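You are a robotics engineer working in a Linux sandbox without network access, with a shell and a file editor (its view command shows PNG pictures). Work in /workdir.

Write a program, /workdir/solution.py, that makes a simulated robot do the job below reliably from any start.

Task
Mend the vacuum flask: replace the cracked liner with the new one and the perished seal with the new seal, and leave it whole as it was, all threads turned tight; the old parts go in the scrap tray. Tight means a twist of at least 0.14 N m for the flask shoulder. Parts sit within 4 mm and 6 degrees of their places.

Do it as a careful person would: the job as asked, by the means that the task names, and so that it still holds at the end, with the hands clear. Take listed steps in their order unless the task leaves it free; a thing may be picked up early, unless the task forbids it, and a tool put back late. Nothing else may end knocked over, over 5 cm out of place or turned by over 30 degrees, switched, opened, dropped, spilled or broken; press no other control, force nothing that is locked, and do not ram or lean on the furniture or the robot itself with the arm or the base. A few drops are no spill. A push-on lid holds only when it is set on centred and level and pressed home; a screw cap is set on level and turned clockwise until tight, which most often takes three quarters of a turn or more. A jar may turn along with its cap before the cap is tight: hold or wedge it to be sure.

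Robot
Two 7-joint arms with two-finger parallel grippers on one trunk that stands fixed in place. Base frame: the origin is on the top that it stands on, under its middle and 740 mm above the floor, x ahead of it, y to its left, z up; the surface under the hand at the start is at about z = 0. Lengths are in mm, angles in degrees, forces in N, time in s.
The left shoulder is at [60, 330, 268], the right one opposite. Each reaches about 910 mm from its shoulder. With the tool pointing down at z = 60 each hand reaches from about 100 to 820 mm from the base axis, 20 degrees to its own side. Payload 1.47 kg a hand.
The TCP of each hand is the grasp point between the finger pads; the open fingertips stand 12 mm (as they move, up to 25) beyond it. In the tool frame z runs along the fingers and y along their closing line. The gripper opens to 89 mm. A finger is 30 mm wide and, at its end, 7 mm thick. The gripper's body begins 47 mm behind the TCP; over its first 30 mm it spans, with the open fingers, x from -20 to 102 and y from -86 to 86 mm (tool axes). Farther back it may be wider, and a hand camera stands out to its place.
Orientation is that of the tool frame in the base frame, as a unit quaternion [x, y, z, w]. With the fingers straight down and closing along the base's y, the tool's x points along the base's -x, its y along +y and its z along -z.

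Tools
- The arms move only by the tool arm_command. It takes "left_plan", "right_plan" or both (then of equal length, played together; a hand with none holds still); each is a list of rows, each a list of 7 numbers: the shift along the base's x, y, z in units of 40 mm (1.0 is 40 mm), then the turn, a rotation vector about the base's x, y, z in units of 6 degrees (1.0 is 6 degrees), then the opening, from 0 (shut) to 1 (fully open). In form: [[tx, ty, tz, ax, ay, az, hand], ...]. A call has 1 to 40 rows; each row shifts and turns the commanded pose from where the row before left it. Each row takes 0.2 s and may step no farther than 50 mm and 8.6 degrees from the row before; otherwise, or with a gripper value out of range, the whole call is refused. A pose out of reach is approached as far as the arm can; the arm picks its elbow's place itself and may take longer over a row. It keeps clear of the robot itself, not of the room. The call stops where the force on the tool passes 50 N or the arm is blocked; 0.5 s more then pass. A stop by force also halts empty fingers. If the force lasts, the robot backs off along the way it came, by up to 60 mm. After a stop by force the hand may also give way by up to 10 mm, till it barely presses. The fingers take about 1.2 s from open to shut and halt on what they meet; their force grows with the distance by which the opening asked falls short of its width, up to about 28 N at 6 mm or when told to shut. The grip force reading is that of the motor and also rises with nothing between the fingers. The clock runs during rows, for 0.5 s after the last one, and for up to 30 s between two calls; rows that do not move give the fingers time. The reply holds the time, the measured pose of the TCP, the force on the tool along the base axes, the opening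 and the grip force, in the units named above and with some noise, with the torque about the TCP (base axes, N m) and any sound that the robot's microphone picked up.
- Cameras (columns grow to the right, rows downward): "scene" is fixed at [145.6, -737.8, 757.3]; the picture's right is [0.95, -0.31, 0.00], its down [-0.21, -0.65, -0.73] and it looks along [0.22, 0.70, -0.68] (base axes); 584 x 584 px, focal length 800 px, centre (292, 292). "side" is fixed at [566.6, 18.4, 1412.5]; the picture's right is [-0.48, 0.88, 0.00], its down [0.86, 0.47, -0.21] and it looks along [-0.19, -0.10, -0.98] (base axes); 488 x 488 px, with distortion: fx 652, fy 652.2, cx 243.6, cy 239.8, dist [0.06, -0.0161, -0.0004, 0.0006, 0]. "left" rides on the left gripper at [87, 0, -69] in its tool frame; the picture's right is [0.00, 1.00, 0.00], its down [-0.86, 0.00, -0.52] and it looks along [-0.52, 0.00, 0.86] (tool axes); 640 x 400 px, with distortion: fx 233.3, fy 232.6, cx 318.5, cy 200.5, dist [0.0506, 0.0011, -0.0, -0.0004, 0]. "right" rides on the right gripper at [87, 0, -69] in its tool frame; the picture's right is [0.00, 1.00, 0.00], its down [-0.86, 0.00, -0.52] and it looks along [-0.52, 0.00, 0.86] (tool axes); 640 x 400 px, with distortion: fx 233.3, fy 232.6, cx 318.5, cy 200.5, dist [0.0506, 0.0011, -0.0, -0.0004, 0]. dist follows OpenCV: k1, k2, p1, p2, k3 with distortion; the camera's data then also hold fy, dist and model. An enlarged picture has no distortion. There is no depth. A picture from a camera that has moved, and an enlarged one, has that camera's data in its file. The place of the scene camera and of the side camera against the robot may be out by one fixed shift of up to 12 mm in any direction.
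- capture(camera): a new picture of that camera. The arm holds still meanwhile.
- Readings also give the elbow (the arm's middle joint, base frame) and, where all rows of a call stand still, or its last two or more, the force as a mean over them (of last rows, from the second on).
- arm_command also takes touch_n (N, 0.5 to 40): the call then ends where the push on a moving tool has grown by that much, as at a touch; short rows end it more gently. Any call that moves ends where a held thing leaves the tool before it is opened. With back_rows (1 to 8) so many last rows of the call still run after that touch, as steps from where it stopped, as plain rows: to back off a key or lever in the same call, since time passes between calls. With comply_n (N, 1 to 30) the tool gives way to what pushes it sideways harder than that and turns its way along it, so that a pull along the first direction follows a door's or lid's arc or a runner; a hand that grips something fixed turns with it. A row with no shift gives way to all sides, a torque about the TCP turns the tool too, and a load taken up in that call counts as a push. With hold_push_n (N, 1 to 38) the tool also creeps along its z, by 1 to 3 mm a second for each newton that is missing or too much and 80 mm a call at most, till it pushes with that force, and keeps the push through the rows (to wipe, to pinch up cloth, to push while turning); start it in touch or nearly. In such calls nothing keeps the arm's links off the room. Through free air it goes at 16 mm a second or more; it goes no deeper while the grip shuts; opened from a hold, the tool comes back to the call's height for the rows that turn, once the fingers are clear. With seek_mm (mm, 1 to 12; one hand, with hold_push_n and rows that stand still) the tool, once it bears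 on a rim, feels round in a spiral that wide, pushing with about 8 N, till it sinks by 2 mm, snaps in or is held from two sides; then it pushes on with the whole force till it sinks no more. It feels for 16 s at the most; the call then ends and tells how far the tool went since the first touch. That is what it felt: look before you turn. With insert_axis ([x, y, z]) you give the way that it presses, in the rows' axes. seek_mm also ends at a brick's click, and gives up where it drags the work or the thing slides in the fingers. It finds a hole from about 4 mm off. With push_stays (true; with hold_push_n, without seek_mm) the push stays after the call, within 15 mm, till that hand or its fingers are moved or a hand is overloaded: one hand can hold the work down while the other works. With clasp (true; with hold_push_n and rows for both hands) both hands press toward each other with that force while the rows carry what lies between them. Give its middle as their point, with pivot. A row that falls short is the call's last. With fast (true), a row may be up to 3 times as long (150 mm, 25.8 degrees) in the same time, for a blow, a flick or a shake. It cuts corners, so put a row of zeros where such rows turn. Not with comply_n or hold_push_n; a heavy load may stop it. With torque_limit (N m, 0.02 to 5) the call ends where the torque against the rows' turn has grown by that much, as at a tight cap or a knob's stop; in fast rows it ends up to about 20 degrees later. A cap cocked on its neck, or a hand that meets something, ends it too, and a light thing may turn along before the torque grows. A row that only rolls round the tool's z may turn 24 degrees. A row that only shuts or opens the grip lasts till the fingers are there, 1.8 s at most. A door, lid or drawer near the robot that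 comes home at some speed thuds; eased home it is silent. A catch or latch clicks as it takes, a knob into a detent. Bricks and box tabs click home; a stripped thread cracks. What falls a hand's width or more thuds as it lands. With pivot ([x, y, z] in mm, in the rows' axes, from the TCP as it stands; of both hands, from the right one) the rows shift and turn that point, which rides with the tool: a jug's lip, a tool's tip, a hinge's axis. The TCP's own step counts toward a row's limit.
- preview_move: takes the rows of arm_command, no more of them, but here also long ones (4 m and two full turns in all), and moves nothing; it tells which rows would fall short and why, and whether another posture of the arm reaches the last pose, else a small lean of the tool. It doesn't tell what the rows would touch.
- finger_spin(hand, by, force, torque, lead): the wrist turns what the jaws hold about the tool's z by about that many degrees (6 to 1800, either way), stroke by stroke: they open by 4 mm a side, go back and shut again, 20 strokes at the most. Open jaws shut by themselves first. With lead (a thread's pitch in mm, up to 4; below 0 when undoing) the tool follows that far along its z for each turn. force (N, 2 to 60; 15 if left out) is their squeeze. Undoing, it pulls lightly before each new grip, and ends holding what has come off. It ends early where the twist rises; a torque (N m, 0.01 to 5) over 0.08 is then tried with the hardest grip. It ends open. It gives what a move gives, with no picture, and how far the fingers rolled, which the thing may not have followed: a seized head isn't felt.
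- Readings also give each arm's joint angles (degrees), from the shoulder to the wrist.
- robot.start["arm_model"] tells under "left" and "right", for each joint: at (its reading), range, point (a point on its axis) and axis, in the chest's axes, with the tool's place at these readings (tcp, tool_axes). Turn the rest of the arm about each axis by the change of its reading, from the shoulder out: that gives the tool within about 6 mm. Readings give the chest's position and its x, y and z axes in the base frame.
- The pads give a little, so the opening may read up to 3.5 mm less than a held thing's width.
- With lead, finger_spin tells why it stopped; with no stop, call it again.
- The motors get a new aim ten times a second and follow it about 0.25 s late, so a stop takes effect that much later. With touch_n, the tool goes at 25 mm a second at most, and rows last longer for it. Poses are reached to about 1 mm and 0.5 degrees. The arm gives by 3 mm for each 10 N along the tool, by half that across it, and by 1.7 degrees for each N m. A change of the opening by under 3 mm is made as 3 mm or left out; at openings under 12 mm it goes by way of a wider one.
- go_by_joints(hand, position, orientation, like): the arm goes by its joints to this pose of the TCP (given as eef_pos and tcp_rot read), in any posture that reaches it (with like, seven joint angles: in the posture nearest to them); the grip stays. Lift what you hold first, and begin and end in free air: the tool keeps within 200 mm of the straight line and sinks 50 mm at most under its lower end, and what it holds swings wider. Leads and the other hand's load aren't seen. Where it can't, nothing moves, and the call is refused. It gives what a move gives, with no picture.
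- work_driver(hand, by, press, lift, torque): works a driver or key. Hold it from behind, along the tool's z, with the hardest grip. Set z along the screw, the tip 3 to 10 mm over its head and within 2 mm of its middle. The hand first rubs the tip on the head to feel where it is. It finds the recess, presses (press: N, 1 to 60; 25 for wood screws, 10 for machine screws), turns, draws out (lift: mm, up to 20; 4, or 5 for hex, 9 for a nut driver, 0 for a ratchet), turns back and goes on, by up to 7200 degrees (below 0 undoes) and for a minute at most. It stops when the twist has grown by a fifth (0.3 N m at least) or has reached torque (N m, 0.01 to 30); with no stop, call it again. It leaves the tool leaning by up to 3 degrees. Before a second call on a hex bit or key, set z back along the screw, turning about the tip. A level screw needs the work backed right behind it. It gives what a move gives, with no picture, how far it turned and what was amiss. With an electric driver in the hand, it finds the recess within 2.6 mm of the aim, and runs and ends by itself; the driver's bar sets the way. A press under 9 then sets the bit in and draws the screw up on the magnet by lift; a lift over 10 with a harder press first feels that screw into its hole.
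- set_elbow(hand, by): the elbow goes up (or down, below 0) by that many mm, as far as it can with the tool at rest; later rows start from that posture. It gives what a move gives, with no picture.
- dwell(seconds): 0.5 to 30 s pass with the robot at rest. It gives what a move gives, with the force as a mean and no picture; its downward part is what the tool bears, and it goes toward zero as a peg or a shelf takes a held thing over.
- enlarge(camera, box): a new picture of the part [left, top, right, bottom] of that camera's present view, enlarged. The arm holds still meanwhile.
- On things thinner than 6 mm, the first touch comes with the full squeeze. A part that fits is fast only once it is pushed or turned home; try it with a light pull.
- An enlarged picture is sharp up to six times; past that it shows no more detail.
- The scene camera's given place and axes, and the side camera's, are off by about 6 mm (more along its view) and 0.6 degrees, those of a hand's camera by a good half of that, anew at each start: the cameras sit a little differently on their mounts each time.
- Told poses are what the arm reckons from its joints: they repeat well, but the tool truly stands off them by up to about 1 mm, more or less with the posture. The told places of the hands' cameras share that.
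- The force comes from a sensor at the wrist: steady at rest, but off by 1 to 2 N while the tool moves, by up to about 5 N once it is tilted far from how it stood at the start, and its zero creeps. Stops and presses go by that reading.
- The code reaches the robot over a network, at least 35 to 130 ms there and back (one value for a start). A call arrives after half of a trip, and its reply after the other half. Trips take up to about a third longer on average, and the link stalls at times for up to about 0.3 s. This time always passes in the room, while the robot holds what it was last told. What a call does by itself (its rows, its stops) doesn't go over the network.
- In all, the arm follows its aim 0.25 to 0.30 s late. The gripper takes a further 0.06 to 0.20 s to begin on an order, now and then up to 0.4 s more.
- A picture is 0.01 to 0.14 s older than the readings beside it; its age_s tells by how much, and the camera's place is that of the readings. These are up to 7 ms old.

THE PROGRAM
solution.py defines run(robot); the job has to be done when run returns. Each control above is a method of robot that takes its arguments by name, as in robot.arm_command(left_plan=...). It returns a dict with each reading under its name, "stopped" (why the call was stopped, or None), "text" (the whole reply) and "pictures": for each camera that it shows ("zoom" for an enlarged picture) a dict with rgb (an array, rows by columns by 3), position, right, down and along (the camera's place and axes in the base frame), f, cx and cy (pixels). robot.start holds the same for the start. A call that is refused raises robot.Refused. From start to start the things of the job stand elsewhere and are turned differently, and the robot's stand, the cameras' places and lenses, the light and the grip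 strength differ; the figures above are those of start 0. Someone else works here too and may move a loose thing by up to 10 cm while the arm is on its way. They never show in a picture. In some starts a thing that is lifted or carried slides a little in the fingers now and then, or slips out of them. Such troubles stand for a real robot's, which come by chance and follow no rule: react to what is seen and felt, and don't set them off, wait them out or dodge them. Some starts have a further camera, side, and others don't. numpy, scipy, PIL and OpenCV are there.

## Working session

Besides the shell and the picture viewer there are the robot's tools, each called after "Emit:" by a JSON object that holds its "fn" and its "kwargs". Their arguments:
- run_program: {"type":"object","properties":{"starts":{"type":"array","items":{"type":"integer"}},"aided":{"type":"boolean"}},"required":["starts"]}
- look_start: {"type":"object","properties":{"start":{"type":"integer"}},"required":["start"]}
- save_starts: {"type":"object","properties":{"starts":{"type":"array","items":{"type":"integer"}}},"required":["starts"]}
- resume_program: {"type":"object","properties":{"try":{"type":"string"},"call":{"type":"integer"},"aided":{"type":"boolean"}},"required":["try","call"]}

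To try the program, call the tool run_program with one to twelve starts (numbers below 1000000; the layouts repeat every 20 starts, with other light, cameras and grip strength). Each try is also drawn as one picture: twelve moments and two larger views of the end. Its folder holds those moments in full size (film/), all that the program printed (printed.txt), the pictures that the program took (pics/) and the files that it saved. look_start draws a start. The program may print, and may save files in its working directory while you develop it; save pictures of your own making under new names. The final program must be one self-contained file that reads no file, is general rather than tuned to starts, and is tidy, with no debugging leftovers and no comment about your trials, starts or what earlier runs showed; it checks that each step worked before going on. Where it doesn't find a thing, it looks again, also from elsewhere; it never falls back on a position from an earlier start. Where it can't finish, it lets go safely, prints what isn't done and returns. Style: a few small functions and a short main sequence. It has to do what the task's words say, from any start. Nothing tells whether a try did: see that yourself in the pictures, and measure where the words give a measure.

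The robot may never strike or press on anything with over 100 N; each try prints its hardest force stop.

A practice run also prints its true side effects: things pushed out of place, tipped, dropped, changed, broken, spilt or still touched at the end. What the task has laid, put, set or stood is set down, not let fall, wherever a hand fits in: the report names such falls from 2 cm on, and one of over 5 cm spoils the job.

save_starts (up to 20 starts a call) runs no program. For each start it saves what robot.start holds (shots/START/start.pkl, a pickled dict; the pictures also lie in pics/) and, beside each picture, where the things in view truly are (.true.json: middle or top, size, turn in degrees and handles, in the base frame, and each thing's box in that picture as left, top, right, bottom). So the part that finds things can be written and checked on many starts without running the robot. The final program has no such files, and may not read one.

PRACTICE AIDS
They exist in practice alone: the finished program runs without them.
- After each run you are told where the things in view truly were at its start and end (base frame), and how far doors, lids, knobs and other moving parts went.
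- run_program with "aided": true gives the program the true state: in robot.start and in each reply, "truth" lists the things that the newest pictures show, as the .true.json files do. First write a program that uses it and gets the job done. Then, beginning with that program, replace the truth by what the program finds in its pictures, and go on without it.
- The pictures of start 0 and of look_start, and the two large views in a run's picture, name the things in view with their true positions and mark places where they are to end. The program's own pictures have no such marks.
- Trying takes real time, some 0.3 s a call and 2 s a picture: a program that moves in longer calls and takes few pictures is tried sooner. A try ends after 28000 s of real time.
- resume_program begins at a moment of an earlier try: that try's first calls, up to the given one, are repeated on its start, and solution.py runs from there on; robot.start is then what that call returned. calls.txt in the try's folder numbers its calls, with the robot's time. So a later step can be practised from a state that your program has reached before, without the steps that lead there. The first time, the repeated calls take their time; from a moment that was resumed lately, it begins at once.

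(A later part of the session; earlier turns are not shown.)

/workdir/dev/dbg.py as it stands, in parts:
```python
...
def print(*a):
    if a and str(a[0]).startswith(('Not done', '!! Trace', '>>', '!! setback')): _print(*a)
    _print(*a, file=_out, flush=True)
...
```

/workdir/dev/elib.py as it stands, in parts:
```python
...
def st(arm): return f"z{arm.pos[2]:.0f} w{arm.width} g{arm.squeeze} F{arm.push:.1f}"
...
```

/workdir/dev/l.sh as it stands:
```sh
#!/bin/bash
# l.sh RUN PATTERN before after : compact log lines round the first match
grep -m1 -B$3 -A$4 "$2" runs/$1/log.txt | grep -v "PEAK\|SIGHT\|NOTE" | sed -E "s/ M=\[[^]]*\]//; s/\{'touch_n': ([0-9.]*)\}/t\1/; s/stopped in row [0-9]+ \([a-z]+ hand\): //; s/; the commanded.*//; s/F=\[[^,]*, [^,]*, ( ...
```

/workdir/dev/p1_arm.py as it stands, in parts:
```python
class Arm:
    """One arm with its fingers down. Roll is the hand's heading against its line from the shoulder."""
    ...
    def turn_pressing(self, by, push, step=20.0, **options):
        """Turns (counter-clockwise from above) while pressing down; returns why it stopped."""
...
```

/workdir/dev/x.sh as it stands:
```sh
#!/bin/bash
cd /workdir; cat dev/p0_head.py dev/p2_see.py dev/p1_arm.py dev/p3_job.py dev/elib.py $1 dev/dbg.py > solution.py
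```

```bash
cd /workdir && grep -n "LAY\|CANT\|setback\|T new seal\|T scrap\|T tray\|PULL\|LOCATED new seal\|PEAK search\|THERE" runs/058_start22/log.txt | sed -n '8,70p' | cut -c1-125
```

```text
152:   PULL 42.0 205.8 42.0 0.7 -0.2
155:   PULL 42.0 214.1 42.0 0.3 -0.3
158:   PULL 38 222.2 37.4 0.6 -0.4
161:   PULL 0 231.3 20.6 28.7 -0.3
239:   THERE new liner 1.0 0.68
300:   SIGHT new seal [322.44, 83.97] [0.0, 0.0]
304:   SIGHT new seal [322.16, 83.71] [0.0, 0.0]
305:   LOCATED new seal [322.3, 83.84] err [-0.7 -0.2] cam [-3.88, 1.48, -0.49, 0.13]
311:   THERE new seal 1.0 0.76
332:      T new seal [362.0, -473.0, 6.0] yaw 150.0 tilt 0 [0.0, 12.0]
334:   SIGHT new seal [363.21, -474.28] [0.0, 0.0]
338:   SIGHT new seal [362.92, -474.79] [0.0, 0.0]
339:   LOCATED new seal [363.07, -474.53] err [ 1.1 -1.5] cam [-3.87, 1.49, -0.43, 0.15]
343:   THERE new seal 1.0 0.81
352:   THERE new seal 1.0 0.82
367:   LAY [0.02, 0.27] [0.1, 0.27] 221.1
377:      T new seal [198.0, 76.0, 195.0] yaw 160.0 tilt 31 [178.0, 211.0]
379:   SIGHT new seal [196.54, 74.66] [1.07, 2.61]
383:   SIGHT new seal [196.94, 74.79] [1.06, 2.61]
384:   LOCATED new seal [196.73, 74.75] err [-1.3 -1.3] cam [-3.9, 1.5, -0.41, 0.14]
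385:   CANT 2.82 68.0
386:!! setback fit_the_seal the new seal does not sit level
395:   SIGHT new seal [196.88, 74.57] [1.05, 2.62]
399:   SIGHT new seal [196.69, 74.74] [1.02, 2.58]
400:   LOCATED new seal [196.78, 74.66] err [-1.2 -1.3] cam [-3.91, 1.5, -0.39, 0.13]
401:   CANT 2.8 68.0
405:   SIGHT new seal [196.82, 74.77] [1.07, 2.58]
409:   SIGHT new seal [196.75, 74.71] [1.0, 2.64]
410:   LOCATED new seal [196.79, 74.73] err [-1.2 -1.3] cam [-3.91, 1.5, -0.4, 0.14]
417:   PULL 42.0 197.0 43.8 4.4 0.0
421:   PULL 42.0 205.8 43.8 3.9 -0.1
425:   PULL 42.0 214.0 44.1 5.3 -0.1
429:   PULL 42.0 222.9 44.1 5.8 0.0
434:   PULL 0 231.6 0.0 21.9 0.5
440:      T new seal [210.0, 152.0, 6.0] yaw 114.0 tilt 180 [0.0, 12.0]
446:   PEAK search [208. 148.] 1.07
447:   PEAK search [264.  96.] 0.03
451:   SIGHT new seal [208.34, 151.35] [0.0, 0.0]
455:   SIGHT new seal [208.2, 151.26] [0.0, 0.0]
456:   LOCATED new seal [208.27, 151.29] err [-1.7 -0.7] cam [-3.91, 1.5, -0.38, 0.14]
460:   SIGHT new seal [208.45, 151.36] [0.0, 0.0]
464:   SIGHT new seal [208.35, 151.56] [0.0, 0.0]
465:   LOCATED new seal [208.41, 151.46] err [-1.6 -0.5] cam [-3.91, 1.5, -0.39, 0.15]
472:      T tray [282.0, 249.0, 4.0] 91.0
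476:   THERE new seal 1.0 0.45
478:!! setback fit_the_seal the fingers met something at the new seal
488:      T tray [282.0, 248.0, 4.0] 91.0
519:   SIGHT new seal [208.38, 149.39] [0.0, 0.0]
523:   SIGHT new seal [208.29, 149.68] [0.0, 0.0]
524:   LOCATED new seal [208.32, 149.53] err [-1.7 -0.5] cam [-3.91, 1.5, -0.38, 0.13]
531:      T tray [281.0, 246.0, 4.0] 92.0
532:      T new seal [210.0, 147.0, 6.0] yaw 112.0 tilt 180 [0.0, 12.0]
534:      T scrap tray [281.0, 246.0, 18.0] yaw -88.0 tilt 0 [0.0, 35.0]
535:   THERE new seal 1.0 0.46
539:!! setback fit_the_seal the new seal is not in the hand
551:      T tray [259.0, 263.0, 4.0] 110.0
552:      T new seal [212.0, 142.0, 6.0] yaw 93.0 tilt 180 [0.0, 12.0]
555:      T scrap tray [259.0, 263.0, 18.0] yaw -70.0 tilt 0 [0.0, 35.0]
584:   SIGHT new seal [210.42, 141.57] [0.0, 0.0]
588:   SIGHT new seal [210.17, 141.24] [0.0, 0.0]
589:   LOCATED new seal [210.31, 141.4] err [-1.7 -0.6] cam [-3.92, 1.5, -0.36, 0.14]
598:   THERE new seal 1.0 0.54
608:!! setback fit_the_seal the right hand was held up on its way (None)
```

```bash
cd /workdir; cat > dev/e16.py <<'E'


def run(robot):
    arm = Arm(robot, 'right'); arm.opening = 0
    def look():
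        robot.enlarge(camera='scene', box=[100, 100, 484, 484]); T = robot.T
        print('>>', round(arm.roll), T['flask body']['yaw'], T['flask shoulder']['yaw'], st(arm), arm.twist)
    look()
    for k in range(8):
        arm.turn_pressing(5, 28, step=3); look()
    for k in range(4):
        arm.turn_pressing(40, 16, step=16); look()
E
dev/x.sh dev/e16.py; grep "TIGHT" runs/058_start23/log.txt | cut -c9-45 | tr '\n' '|'
```

```text
 -68.17036865539902 0.19 24.46| -70.17036865539902 0.15 28.04| -72.17036865539902 0.18 28.03| -74.17036865539902 0.17 28.28| -76.17036865539902 0.14 27.8| -78.17036865539902 0.35 28.45|
```

Emit:
{"fn": "resume_program", "kwargs": {"try": "058_start27", "call": 47, "aided": true}}

```text
start 27: the program ran to its end; ended at 120 s after 25 calls; force stops 0; side effects: flask shoulder is still touched; picture: runs/060_start27/film.png
truly, at the start (base frame, mm): flask body middle [258.0, -64.0, 68.0], turned -69.0 degrees; new liner middle [497.0, -381.0, 96.0], turned -103.0 degrees; new seal middle [424.0, -229.0, 6.0], turned 75.0 degrees; flask cover middle [249.0, -40.0, 207.0], turned -69.0 degrees; flask shoulder middle [249.0, -40.0, 166.0], turned -69.0 degrees; scrap tray top [383.0, 150.0, 4.0], turned 90.0 degrees; scrap tray middle [383.0, 150.0, 18.0], turned -90.0 degrees
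truly, at the end (base frame, mm): flask body middle [265.0, -56.0, 68.0], turned -58.0 degrees; new liner middle [497.0, -381.0, 96.0], turned -103.0 degrees; new seal middle [424.0, -229.0, 6.0], turned 75.0 degrees; pouring ring middle [250.0, -35.0, 213.0], turned 131.0 degrees; cork stopper middle [250.0, -35.0, 209.0], turned 132.0 degrees; flask cover middle [443.0, -96.0, 36.0], turned -68.0 degrees; flask shoulder middle [250.0, -34.0, 168.0], turned 131.0 degrees; scrap tray top [383.0, 150.0, 4.0], turned 90.0 degrees; scrap tray middle [383.0, 150.0, 18.0], turned -90.0 degrees; flask leaflet middle [634.0, -16.0, 133.0], turned -83.0 degrees
>> -130 -69.0 -69.0 z198 w51.1 g27.0 F0.4 -0.01
>> -125 -64.0 -64.0 z194 w51.1 g26.9 F25.8 -0.13
>> -120 -62.0 -59.0 z194 w51.1 g27.3 F27.2 -0.27
>> -115 -61.0 -54.0 z194 w51.1 g27.0 F28.7 -0.27
>> -110 -61.0 -49.0 z194 w51.1 g27.0 F28.7 -0.22
>> -105 -61.0 -44.0 z194 w51.1 g26.9 F29.6 -0.19
>> -100 -61.0 -39.0 z194 w51.1 g27.0 F27.2 -0.11
>> -95 -61.0 -34.0 z195 w51.1 g27.1 F30.0 -0.09
>> -90 -60.0 -29.0 z195 w51.1 g26.9 F28.6 -0.06
>> -50 -60.0 12.0 z195 w51.1 g27.0 F18.8 -0.05
>> -10 -60.0 51.0 z195 w51.1 g26.8 F16.8 -0.06
>> 30 -59.0 91.0 z196 w51.1 g27.3 F16.2 -0.06
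>> 70 -58.0 131.0 z196 w51.1 g26.8 F16.4 -0.02
```

```bash
cd /workdir && W=120 dev/l.sh 058_start20 "setback fit_the_seal" 12 0; W=130 dev/l.sh 058_start39 "held thing left" 6 12; grep "T flask cover\|T flask shoulder\|T pouring" runs/058_start39/log.txt | tail -8; W=110 dev/l.sh 058_start39 "did not go into" 8 0;  W=120 dev/l.sh 058_start33 "not in the hand" 12 0; grep -B30 -m1 "could not be measured" runs/058_start24/log.txt | grep "SIGHT\|PEAK"
```

```text
226 r 6 t3.0 p=[347.7,-129.1,201.5] h=30 F0.1 w=57.6 g=0.1 j=[27,-22,7,142,3,59,2]
227 r 3  p=[347.7,-129.1,201.5] h=30 F0.11 w=36.0 g=3.7 j=[27,-22,7,142,3,59,2]
228 r 3  p=[347.7,-129.1,201.5] h=30 F0.13 w=36.0 g=4.1 j=[27,-22,7,142,3,59,2]
229 r enlarge :new liner
230 r 3  p=[347.7,-129.1,201.5] h=30 F0.03 w=58.1 g=0.0 j=[27,-22,7,143,3,59,2]
231 r enlarge :new liner
GAUGE new liner 30 -0.91 [0.57,-0.71]
!! setback fit_the_seal the right arm does not reach [ 168. -246.]
337 r 8  p=[549.9,-187.5,102.4] h=-40 F0.7 w=80.5 g=0.1 j=[35,18,-20,117,8,46,50]
338 r capture straddle:flask cover
THERE flask cover 1.0 0.36
339 r 13 t3.0 p=[549.8,-187.7,47.1] h=-40 F0.9 w=80.5 g=0.1 j=[33,24,-18,119,12,39,48]
340 r 3  p=[549.9,-187.7,47.4] h=-40 F1.05 w=58.0 g=26.7 j=[33,24,-18,119,12,39,48]
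341 r 7  p=[549.7,-187.6,62.0] h=-40 F0.39 w=58.0 g=27.4 j=[34,22,-18,119,11,40,49]
342 r 12  p=[549.8,-188.1,295.6] h=-40 F0.6 w=0.0 g=1.8 j=[34,6,-20,98,2,76,55] STOP the held thing left the tool
!! setback put_the_cover_on the right hand was held up on its way (the held thing left the tool
343 r 1  p=[549.8,-187.8,295.4] h=-40 F0.82 w=0.0 g=23.2 j=[35,6,-20,98,2,76,55]
344 r 3  p=[549.8,-187.8,295.3] h=-40 F0.81 w=16.0 g=0.1 j=[35,6,-20,98,2,76,55]
345 r 3  p=[550.5,-188.4,300.0] h=-40 F0.7 w=16.0 g=0.1 j=[34,6,-20,98,2,76,54]
346 r 9  p=[339.2,-200.4,429.7] h=25 F0.7 w=16.0 g=0.1 j=[45,-30,-13,110,-6,99,8]
347 r go_by_joints  p=[340.4,-200.1,429.5] h=25 F0.5 w=16.0 g=0.1 j=[25,-29,0,110,0,98,0]
348 r 10  p=[566.2,-271.9,300.1] h=100 F0.7 w=16.0 g=0.0 j=[25,6,-20,98,2,76,-95]
349 r enlarge locate:flask cover
T flask cover [427.0,-350.0,36.0] yaw 62.0 tilt 180 [0.0,72.0]
350 r 6  p=[519.1,-133.7,430.9] h=110 F0.7 w=16.0 g=0.0 j=[33,9,-11,73,2,98,-88]
   SIGHT flask shoulder [374.99, -71.96] 
      T flask cover [551.0, -187.0, 36.0] yaw 17.0 tilt 180 [0.0, 72.0]
   SIGHT flask cover [552.35, -184.36] 
   SIGHT flask cover [551.21, -184.47] 
      T flask cover [308.0, -18.0, 325.0] yaw 27.0 tilt 180 [289.0, 361.0]
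   SIGHT flask shoulder [374.43, -72.51] 
      T flask cover [441.0, -127.0, 325.0] yaw -159.0 tilt 180 [289.0, 362.0]
   SIGHT flask shoulder [373.74, -72.78] 
LOCATED flask shoulder [373.84,-72.57] err [-0.2  1.4] cam [0.26,-0.95,0.39,-0.27]
371 r 11  p=[374.2,-72.9,312.6] h=20 F0.5 w=58.3 g=26.0 j=[44,-14,-4,118,-1,76,20]
372 r 2  p=[374.2,-72.5,308.0] h=20 F0.5 w=58.3 g=26.6 j=[44,-14,-4,118,-1,76,20]
373 r 18 t2.5 p=[374.0,-72.6,283.0] h=20 F1.4 w=58.3 g=26.2 j=[44,-14,-4,122,-1,72,20] STOP the force on the t
374 r 3 {'hold_push_n': 8,'seek_mm': 3} p=[377.6,-72.7,282.8] h=19 F8.26 w=58.3 g=26.9 j=[42,-14,-3,122,0,71,2
375 r 13 t2.5 p=[377.3,-73.1,283.0] h=19 F1.8 w=58.3 g=26.5 j=[42,-14,-3,122,0,71,20] STOP the force on the to
!! setback put_the_cover_on the flask cover did not go into its place
LOCATED new seal [333.99,81.3] err [-0.   1.3] cam [4.61,-1.06,0.73,-0.26]
203 r 10  p=[341.1,-200.7,299.4] h=25 F-0.1 w=57.9 g=0.1 j=[52,-36,-20,135,-12,80,12]
204 r 7  p=[341.1,-200.2,299.9] h=25 F0.13 w=57.9 g=0.1 j=[54,-14,-26,116,-4,100,5]
205 r 2  p=[341.1,-201.1,301.0] h=25 F0.0 w=66.3 g=0.0 j=[54,-14,-26,116,-4,100,5]
206 r 9  p=[330.5,80.1,299.5] h=30 F0.0 w=66.0 g=0.1 j=[64,24,-16,73,14,106,19]
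207 r 10  p=[331.2,79.8,41.6] h=30 F-0.1 w=66.0 g=0.1 j=[64,36,-14,98,18,71,12]
208 r capture straddle:new seal
T new seal [279.0,104.0,6.0] yaw -56.0 tilt 0 [0.0,12.0]
THERE new seal 0.47 0.23
209 r 4 t3.0 p=[331.3,80.4,28.7] h=30 F-0.1 w=66.3 g=0.0 j=[64,38,-13,98,18,69,12]
210 r 3  p=[331.3,80.4,28.8] h=30 F0.3 w=0.0 g=23.3 j=[64,38,-13,98,18,69,12]
!! setback fit_the_seal the new seal is not in the hand
   PEAK sight [308.2 114.7] 0.74
   SIGHT cracked liner [304.48, 109.81] 
   PEAK sight [303.9 108. ] 0.92
   SIGHT cracked liner [307.5, 112.55] 
   PEAK sight [308.7 114.3] 0.75
   SIGHT cracked liner [304.34, 109.81] 
   PEAK sight [303.7 108. ] 0.93
   SIGHT cracked liner [307.49, 112.56] 
   PEAK sight [308.1 114.4] 0.75
   SIGHT cracked liner [303.91, 109.81] 
   PEAK sight [303.9 108. ] 0.92
   SIGHT cracked liner [307.47, 112.45] 
   PEAK sight [308.1 114.3] 0.75
   SIGHT cracked liner [303.92, 109.74] 
```

```bash
cd /workdir; python3 - <<'E'
import re,glob,numpy as np
out=[]
for d in sorted(glob.glob('runs/05[238]_*')):
    S=Ln=loc=None; seen=set()
    for l in open(d+'/log.txt'):
        m=re.match(r' +T new (seal|liner) (\[.*?\]) yaw \S+ tilt (\d+)',l)
        if m:
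            if m[1]=='seal': S=(eval(m[2]),int(m[3]))
            else: Ln=eval(m[2])
        m=re.match(r' +LOCATED new (seal|liner) (\[.*?\])',l)
        if m and m[1]=='liner': LL=np.array(eval(m[2]))
        if m and m[1]=='seal': loc=np.array(eval(m[2]))
        m=re.match(r' +CANT (\S+) (\S+)',l)
        if m and float(m[1])>0.7 and str(S) not in seen:
            seen.add(str(S)); u=np.array([np.cos(np.radians(float(m[2]))),np.sin(np.radians(float(m[2])))])
            out.append((float(m[1]),S[1],S[0][2],round(float((loc-LL)@u),1)))
print(sorted(out))
E
```

```text
[(0.87, 10, 195.0, 1.6), (0.89, 12, 195.0, 1.0), (1.02, 18, 196.0, 2.3), (1.06, 14, 195.0, 2.3), (1.1, 14, 195.0, 1.6), (1.15, 14, 195.0, 2.3), (1.18, 13, 195.0, 1.6), (1.2, 19, 195.0, 2.6), (1.32, 15, 196.0, 1.9), (1.51, 21, 196.0, 2.5), (1.54, 20, 196.0, 3.5), (1.69, 21, 195.0, 2.9), (1.74, 23, 196.0, 2.7), (1.84, 23, 195.0, 2.9), (2.51, 32, 194.0, 4.5), (2.55, 29, 195.0, 3.1), (2.61, 31, 195.0, 4.8), (2.64, 29, 194.0, 3.5), (2.82, 31, 195.0, 4.3), (2.87, 30, 195.0, 3.7), (2.91, 32, 195.0, 3.9), (3.05, 34, 194.0, 4.1), (3.17, 34, 194.0, 3.8), (3.3, 38, 194.0, 5.5), (3.41, 51, 192.0, 8.1), (3.54, 45, 192.0, 6.4), (3.63, 55, 191.0, 9.0), (3.72, 51, 192.0, 7.6), (3.92, 43, 194.0, 5.9)]
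```

```bash
cd /workdir && wc -l dev/p*.py && cat dev/p0_head.py && cat dev/p1_arm.py
```

```text
  100 dev/p0_head.py
  150 dev/p1_arm.py
  188 dev/p2_see.py
  537 dev/p3_052.py
  564 dev/p3_job.py
  521 dev/p3_old.py
 2060 total
"""Mend the vacuum flask: new liner, new seal, old parts into the scrap tray.

Every part is round and stands upright. Wide pictures from a hand's camera find it, and two looks
straight down on it measure its axis. Lengths are in mm, angles in degrees, forces in N, twists in N m.
"""
from collections import namedtuple
from contextlib import suppress
from dataclasses import dataclass, replace

import cv2
import numpy as np
from scipy import ndimage
from scipy.optimize import brute
from scipy.signal import fftconvolve
from scipy.spatial.transform import Rotation

OPEN = 88.8             # the gripper's full opening
TIP = 24.5              # how far nearly shut fingers reach beyond the TCP
MAX_ROLL = 130.0        # how far the hand may turn from facing away from its shoulder
CLEAR_Z = 300.0         # empty fingers pass over everything on the table at this height
HOME_Z = 430.0          # the arms change their posture and take wide pictures at this height
HAND_OUTLINE = np.array([(102, 20), (102, -20), (70, 0), (0, 86), (0, -86), (25, 60), (25, -60),
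                         (-25, 60), (-25, -60), (-55, 0)])
TRAY = (115.0, 75.0)    # half its length and half its width
LIP = 195.0             # height of the lip of a liner that stands in the flask
PITCH = 3.0             # of the shoulder's thread
TIGHT = 0.24            # the twist to which the shoulder is screwed
COCKED = 0.7            # a seal whose hole is seen so far off its middle is tilted by about 9 degrees
STEEP = 1.7             # and at this, it has slipped off the lip on one side
TRIES = 8               # for each step
WOOD = np.array([150.0, 116.0, 81.0])   # the table's colour in a balanced picture
CELL = 5.0
GRID = np.stack(np.meshgrid(np.arange(-100, 800, CELL), np.arange(-750, 650, CELL)), axis=-1)

Sighting = namedtuple("Sighting", "xy sway cant")


class Setback(Exception):
    """Something did not go as it should; the step has to begin again."""


def wrap(angle):
    return (angle + 180.0) % 360.0 - 180.0


def unit(angle):
    angle = np.radians(angle)
    return np.stack([np.cos(angle), np.sin(angle)], axis=-1)


def angle_of(vector):
    return np.degrees(np.arctan2(vector[1], vector[0]))


def frame(heading):
    """The directions ahead and to the left, as rows."""
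    return unit([heading, heading + 90.0])


def distance(a, b):
    return np.linalg.norm(np.subtract(a, b), axis=-1)


def fingers_down(heading, lean=0.0):
    """Tool orientation with the fingers down; the camera sticks out, and the wrist leans, toward heading."""
    return Rotation.from_euler("xyz", [180.0, lean, heading], degrees=True)


@dataclass(eq=False)
class Part:
    """A round, upright part: its shape, its look from above, how it is gripped and where it stands now."""
    name: str
    height: float
    radius: float
    rings: tuple            # radii of the round edges of its top
    tint: tuple             # a colour, and the radii between which it shows
    seat: float             # height of its underside in the flask
    width: float = 0.0      # where the fingers take it
    squeezed: float = 0.0   # that width in a shut grip
    hang: float = 0.0       # of its underside below the TCP
    soft: bool = False      # a rubber ring
    xy: np.ndarray = None
    foot: float = 0.0       # height of its underside now
    cant: tuple = (0, 0)    # how far a ring's hole is seen off its middle, toward its low side

    @property
    def top(self):
        return self.foot + self.height

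    @property
    def seated(self):
        return self.foot == self.seat

    @property
    def cocked(self):
        return np.hypot(*self.cant) > COCKED

    @property
    def steep(self):
        return np.hypot(*self.cant) > STEEP
class Arm:
    """One arm with its fingers down. Roll is the hand's heading against its line from the shoulder."""

    def __init__(self, robot, side):
        self.robot, self.side = robot, side
        self.base = np.array(robot.start["arm_model"][side]["point"][0][:2])
        self.home = self.base + [280.0, -130.0 * np.sign(self.base[1])]
        self.opening, self.lean = OPEN, 0.0
        self.read(robot.start)
        self.resync()
        self.camera = Camera(robot, side, self.pos, self.rot)

    def read(self, reply):
        def get(name):
            return reply[f"{self.side}_{name}"]
        self.pos = np.array(get("eef_pos"), float)
        self.rot = Rotation.from_quat(get("tcp_rot"))
        self.push = reply.get(f"{self.side}_mean force", get("force"))[2]
        self.twist = get("moment")[2]
        self.width, self.squeeze, self.joints = get("width"), get("grip_force"), get("joint angles")

    def bearing(self, xy):
        return angle_of(xy[:2] - self.base)

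    @property
    def heading(self):
        return self.bearing(self.aim) + self.roll

    def resync(self):
        """Takes the measured pose for the commanded one, as the robot does after a stop."""
        heading = angle_of(self.rot.apply([1, 0, 0]))
        self.aim, self.roll = self.pos.copy(), wrap(heading - self.bearing(self.pos))
        self.righting = (fingers_down(heading, self.lean) * self.rot.inv()).as_rotvec(degrees=True)

    def reach(self, xy, z):
        """How far within its reach the hand is there: not cramped, not stretched, not at the other arm."""
        nearest, farthest = (76.0 + np.sqrt(max(span**2 - (z - 21.0) ** 2, 75.0**2)) for span in (150.0, 630.0))
        out = distance(xy, self.base)
        return min(out - nearest, farthest - out, distance(xy, self.base * [1, -1]) - 200)

    def row(self, shift=(0, 0, 0), turn=(0, 0, 0)):
        return [*np.divide(shift, 40.0), *np.divide(turn, 6.0), min(self.opening / OPEN, 1.0)]

    def play(self, rows, **options):
        """Runs the rows; returns why they were stopped, or None."""
        for first in range(0, len(rows), 40):
            reply = self.robot.arm_command(**{f"{self.side}_plan": rows[first:first + 40]}, **options)
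            self.read(reply)
            if reply["stopped"]:
                return reply["stopped"]
        return None

    def grip(self, opening):
        """Opens or shuts the fingers and waits till they are at rest."""
        self.opening = opening
        for _ in range(4):
            before = self.width
            self.play([self.row()] * 3)
            if abs(self.width - before) < 1.0 or self.squeeze > 15 or abs(self.width - opening) < 1.0:
                return

    def go(self, xy=None, z=None, roll=None, step=40.0):
        """A straight move through free air; the heading stays unless a roll is given."""
        goal = np.r_[self.aim[:2] if xy is None else xy, self.aim[2] if z is None else z]
        swept = self.bearing(goal) - self.bearing(self.aim)
        roll = self.roll - swept if roll is None else roll
        shift, turn = goal - (self.aim + self.pos) / 2, roll + swept - self.roll
        count = int(max(np.linalg.norm(shift) / step, abs(turn) / (8.4 if shift.any() else 23.0))) + 1
        tilts = int(np.ceil(np.linalg.norm(self.righting) / 6))
        rows = [self.row(turn=self.righting / tilts) for _ in range(tilts)]
        stopped = self.play(rows + [self.row(shift / count, (0, 0, turn / count))] * count + [self.row()])
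        if not stopped and distance(self.pos, goal) > 2.0:
            stopped = self.play([self.row()] * 4)
        self.aim, self.roll, self.righting = goal, roll, np.zeros(3)
        if stopped or distance(self.pos, goal) > 5.0:
            self.resync()
            raise Setback(f"the {self.side} hand was held up on its way ({stopped})")

    def lean_by(self, lean):
        self.lean = lean
        self.resync()
        self.go()

    def centre(self, xy):
        """Makes small corrections till the joints' friction lets the hand come to rest right at xy."""
        for _ in range(10):
            off = xy - self.pos[:2]
            if np.linalg.norm(off) < 0.35:
                return
            self.play([self.row((*(0.7 * off), 0))] + [self.row()] * 2)
            self.aim[:2] += 0.7 * off

    def lower(self, z, touch=3.0, step=5.0):
        """Goes straight down to z; returns True if it touched something on the way."""
        count = int(abs(z - self.aim[2]) / step) + 1
        rows = [self.row((0, 0, (z - self.aim[2]) / count))] * count
        stopped = self.play(rows + [self.row()], touch_n=touch)
        self.aim[2] = self.pos[2] if stopped else z
        return bool(stopped)

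    def lift(self, by, step=10.0):
        """Goes straight up, also past a stop for a slipping load, and rests for a steady force reading."""
        z = self.aim[2] + by
        for _ in range(3):
            count = int(abs(z - self.aim[2]) / step) + 1
            if not self.play([self.row((0, 0, (z - self.aim[2]) / count))] * count + [self.row()] * 3):
                self.aim[2] = z
                return
            self.resync()

    def turn_pressing(self, by, push, step=20.0, **options):
        """Turns (counter-clockwise from above) while pressing down; returns why it stopped."""
        count = int(abs(by) / step) + 1
        rows = [self.row()] * 4 + [self.row(turn=(0, 0, by / count))] * count
        stopped = self.play(rows, hold_push_n=push, **options)
        self.roll += by
        if stopped:
            self.resync()
        return stopped

    def feel_in(self):
        """Feels round, pressing lightly, till what the hand holds gets past an edge."""
        self.play([self.row()] * 3, hold_push_n=8, seek_mm=3)
        self.resync()

    def ease(self):
        """Stops pressing down."""
        self.play([self.row()] * 8, hold_push_n=1)
        self.aim[2] = self.pos[2]

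    def swing(self, position, roll, lean):
        """Goes by the joints to a pose in free air, with the elbow straight above the line from the shoulder."""
        bearing, sense = self.bearing(position), -np.sign(self.base[1])
        self.read(self.robot.go_by_joints(
            hand=self.side, position=position.tolist(), orientation=fingers_down(bearing + roll, lean).as_quat().tolist(),
            like=[float(angle) for angle in (sense * bearing, -20, 0, 110, 0, 90, -sense * roll)]))
        self.aim, self.roll, self.righting = position.copy(), roll, np.zeros(3)

    def square_up(self):
        """Straight moves let the elbow stray sideways, where it could meet a wall."""
        if abs(self.joints[2]) > 35:
            with suppress(self.robot.Refused):
                self.swing(self.aim, self.roll, self.lean)

    def swing_home(self):
        self.swing(np.r_[self.home, HOME_Z], 0.0, 0.0)

    def park(self):
        """Stands the arm up over its own foot, out of the other arm's way."""
        self.swing(np.r_[self.base + [360.0, 0.0], 740.0], 0.0, -40.0)
```

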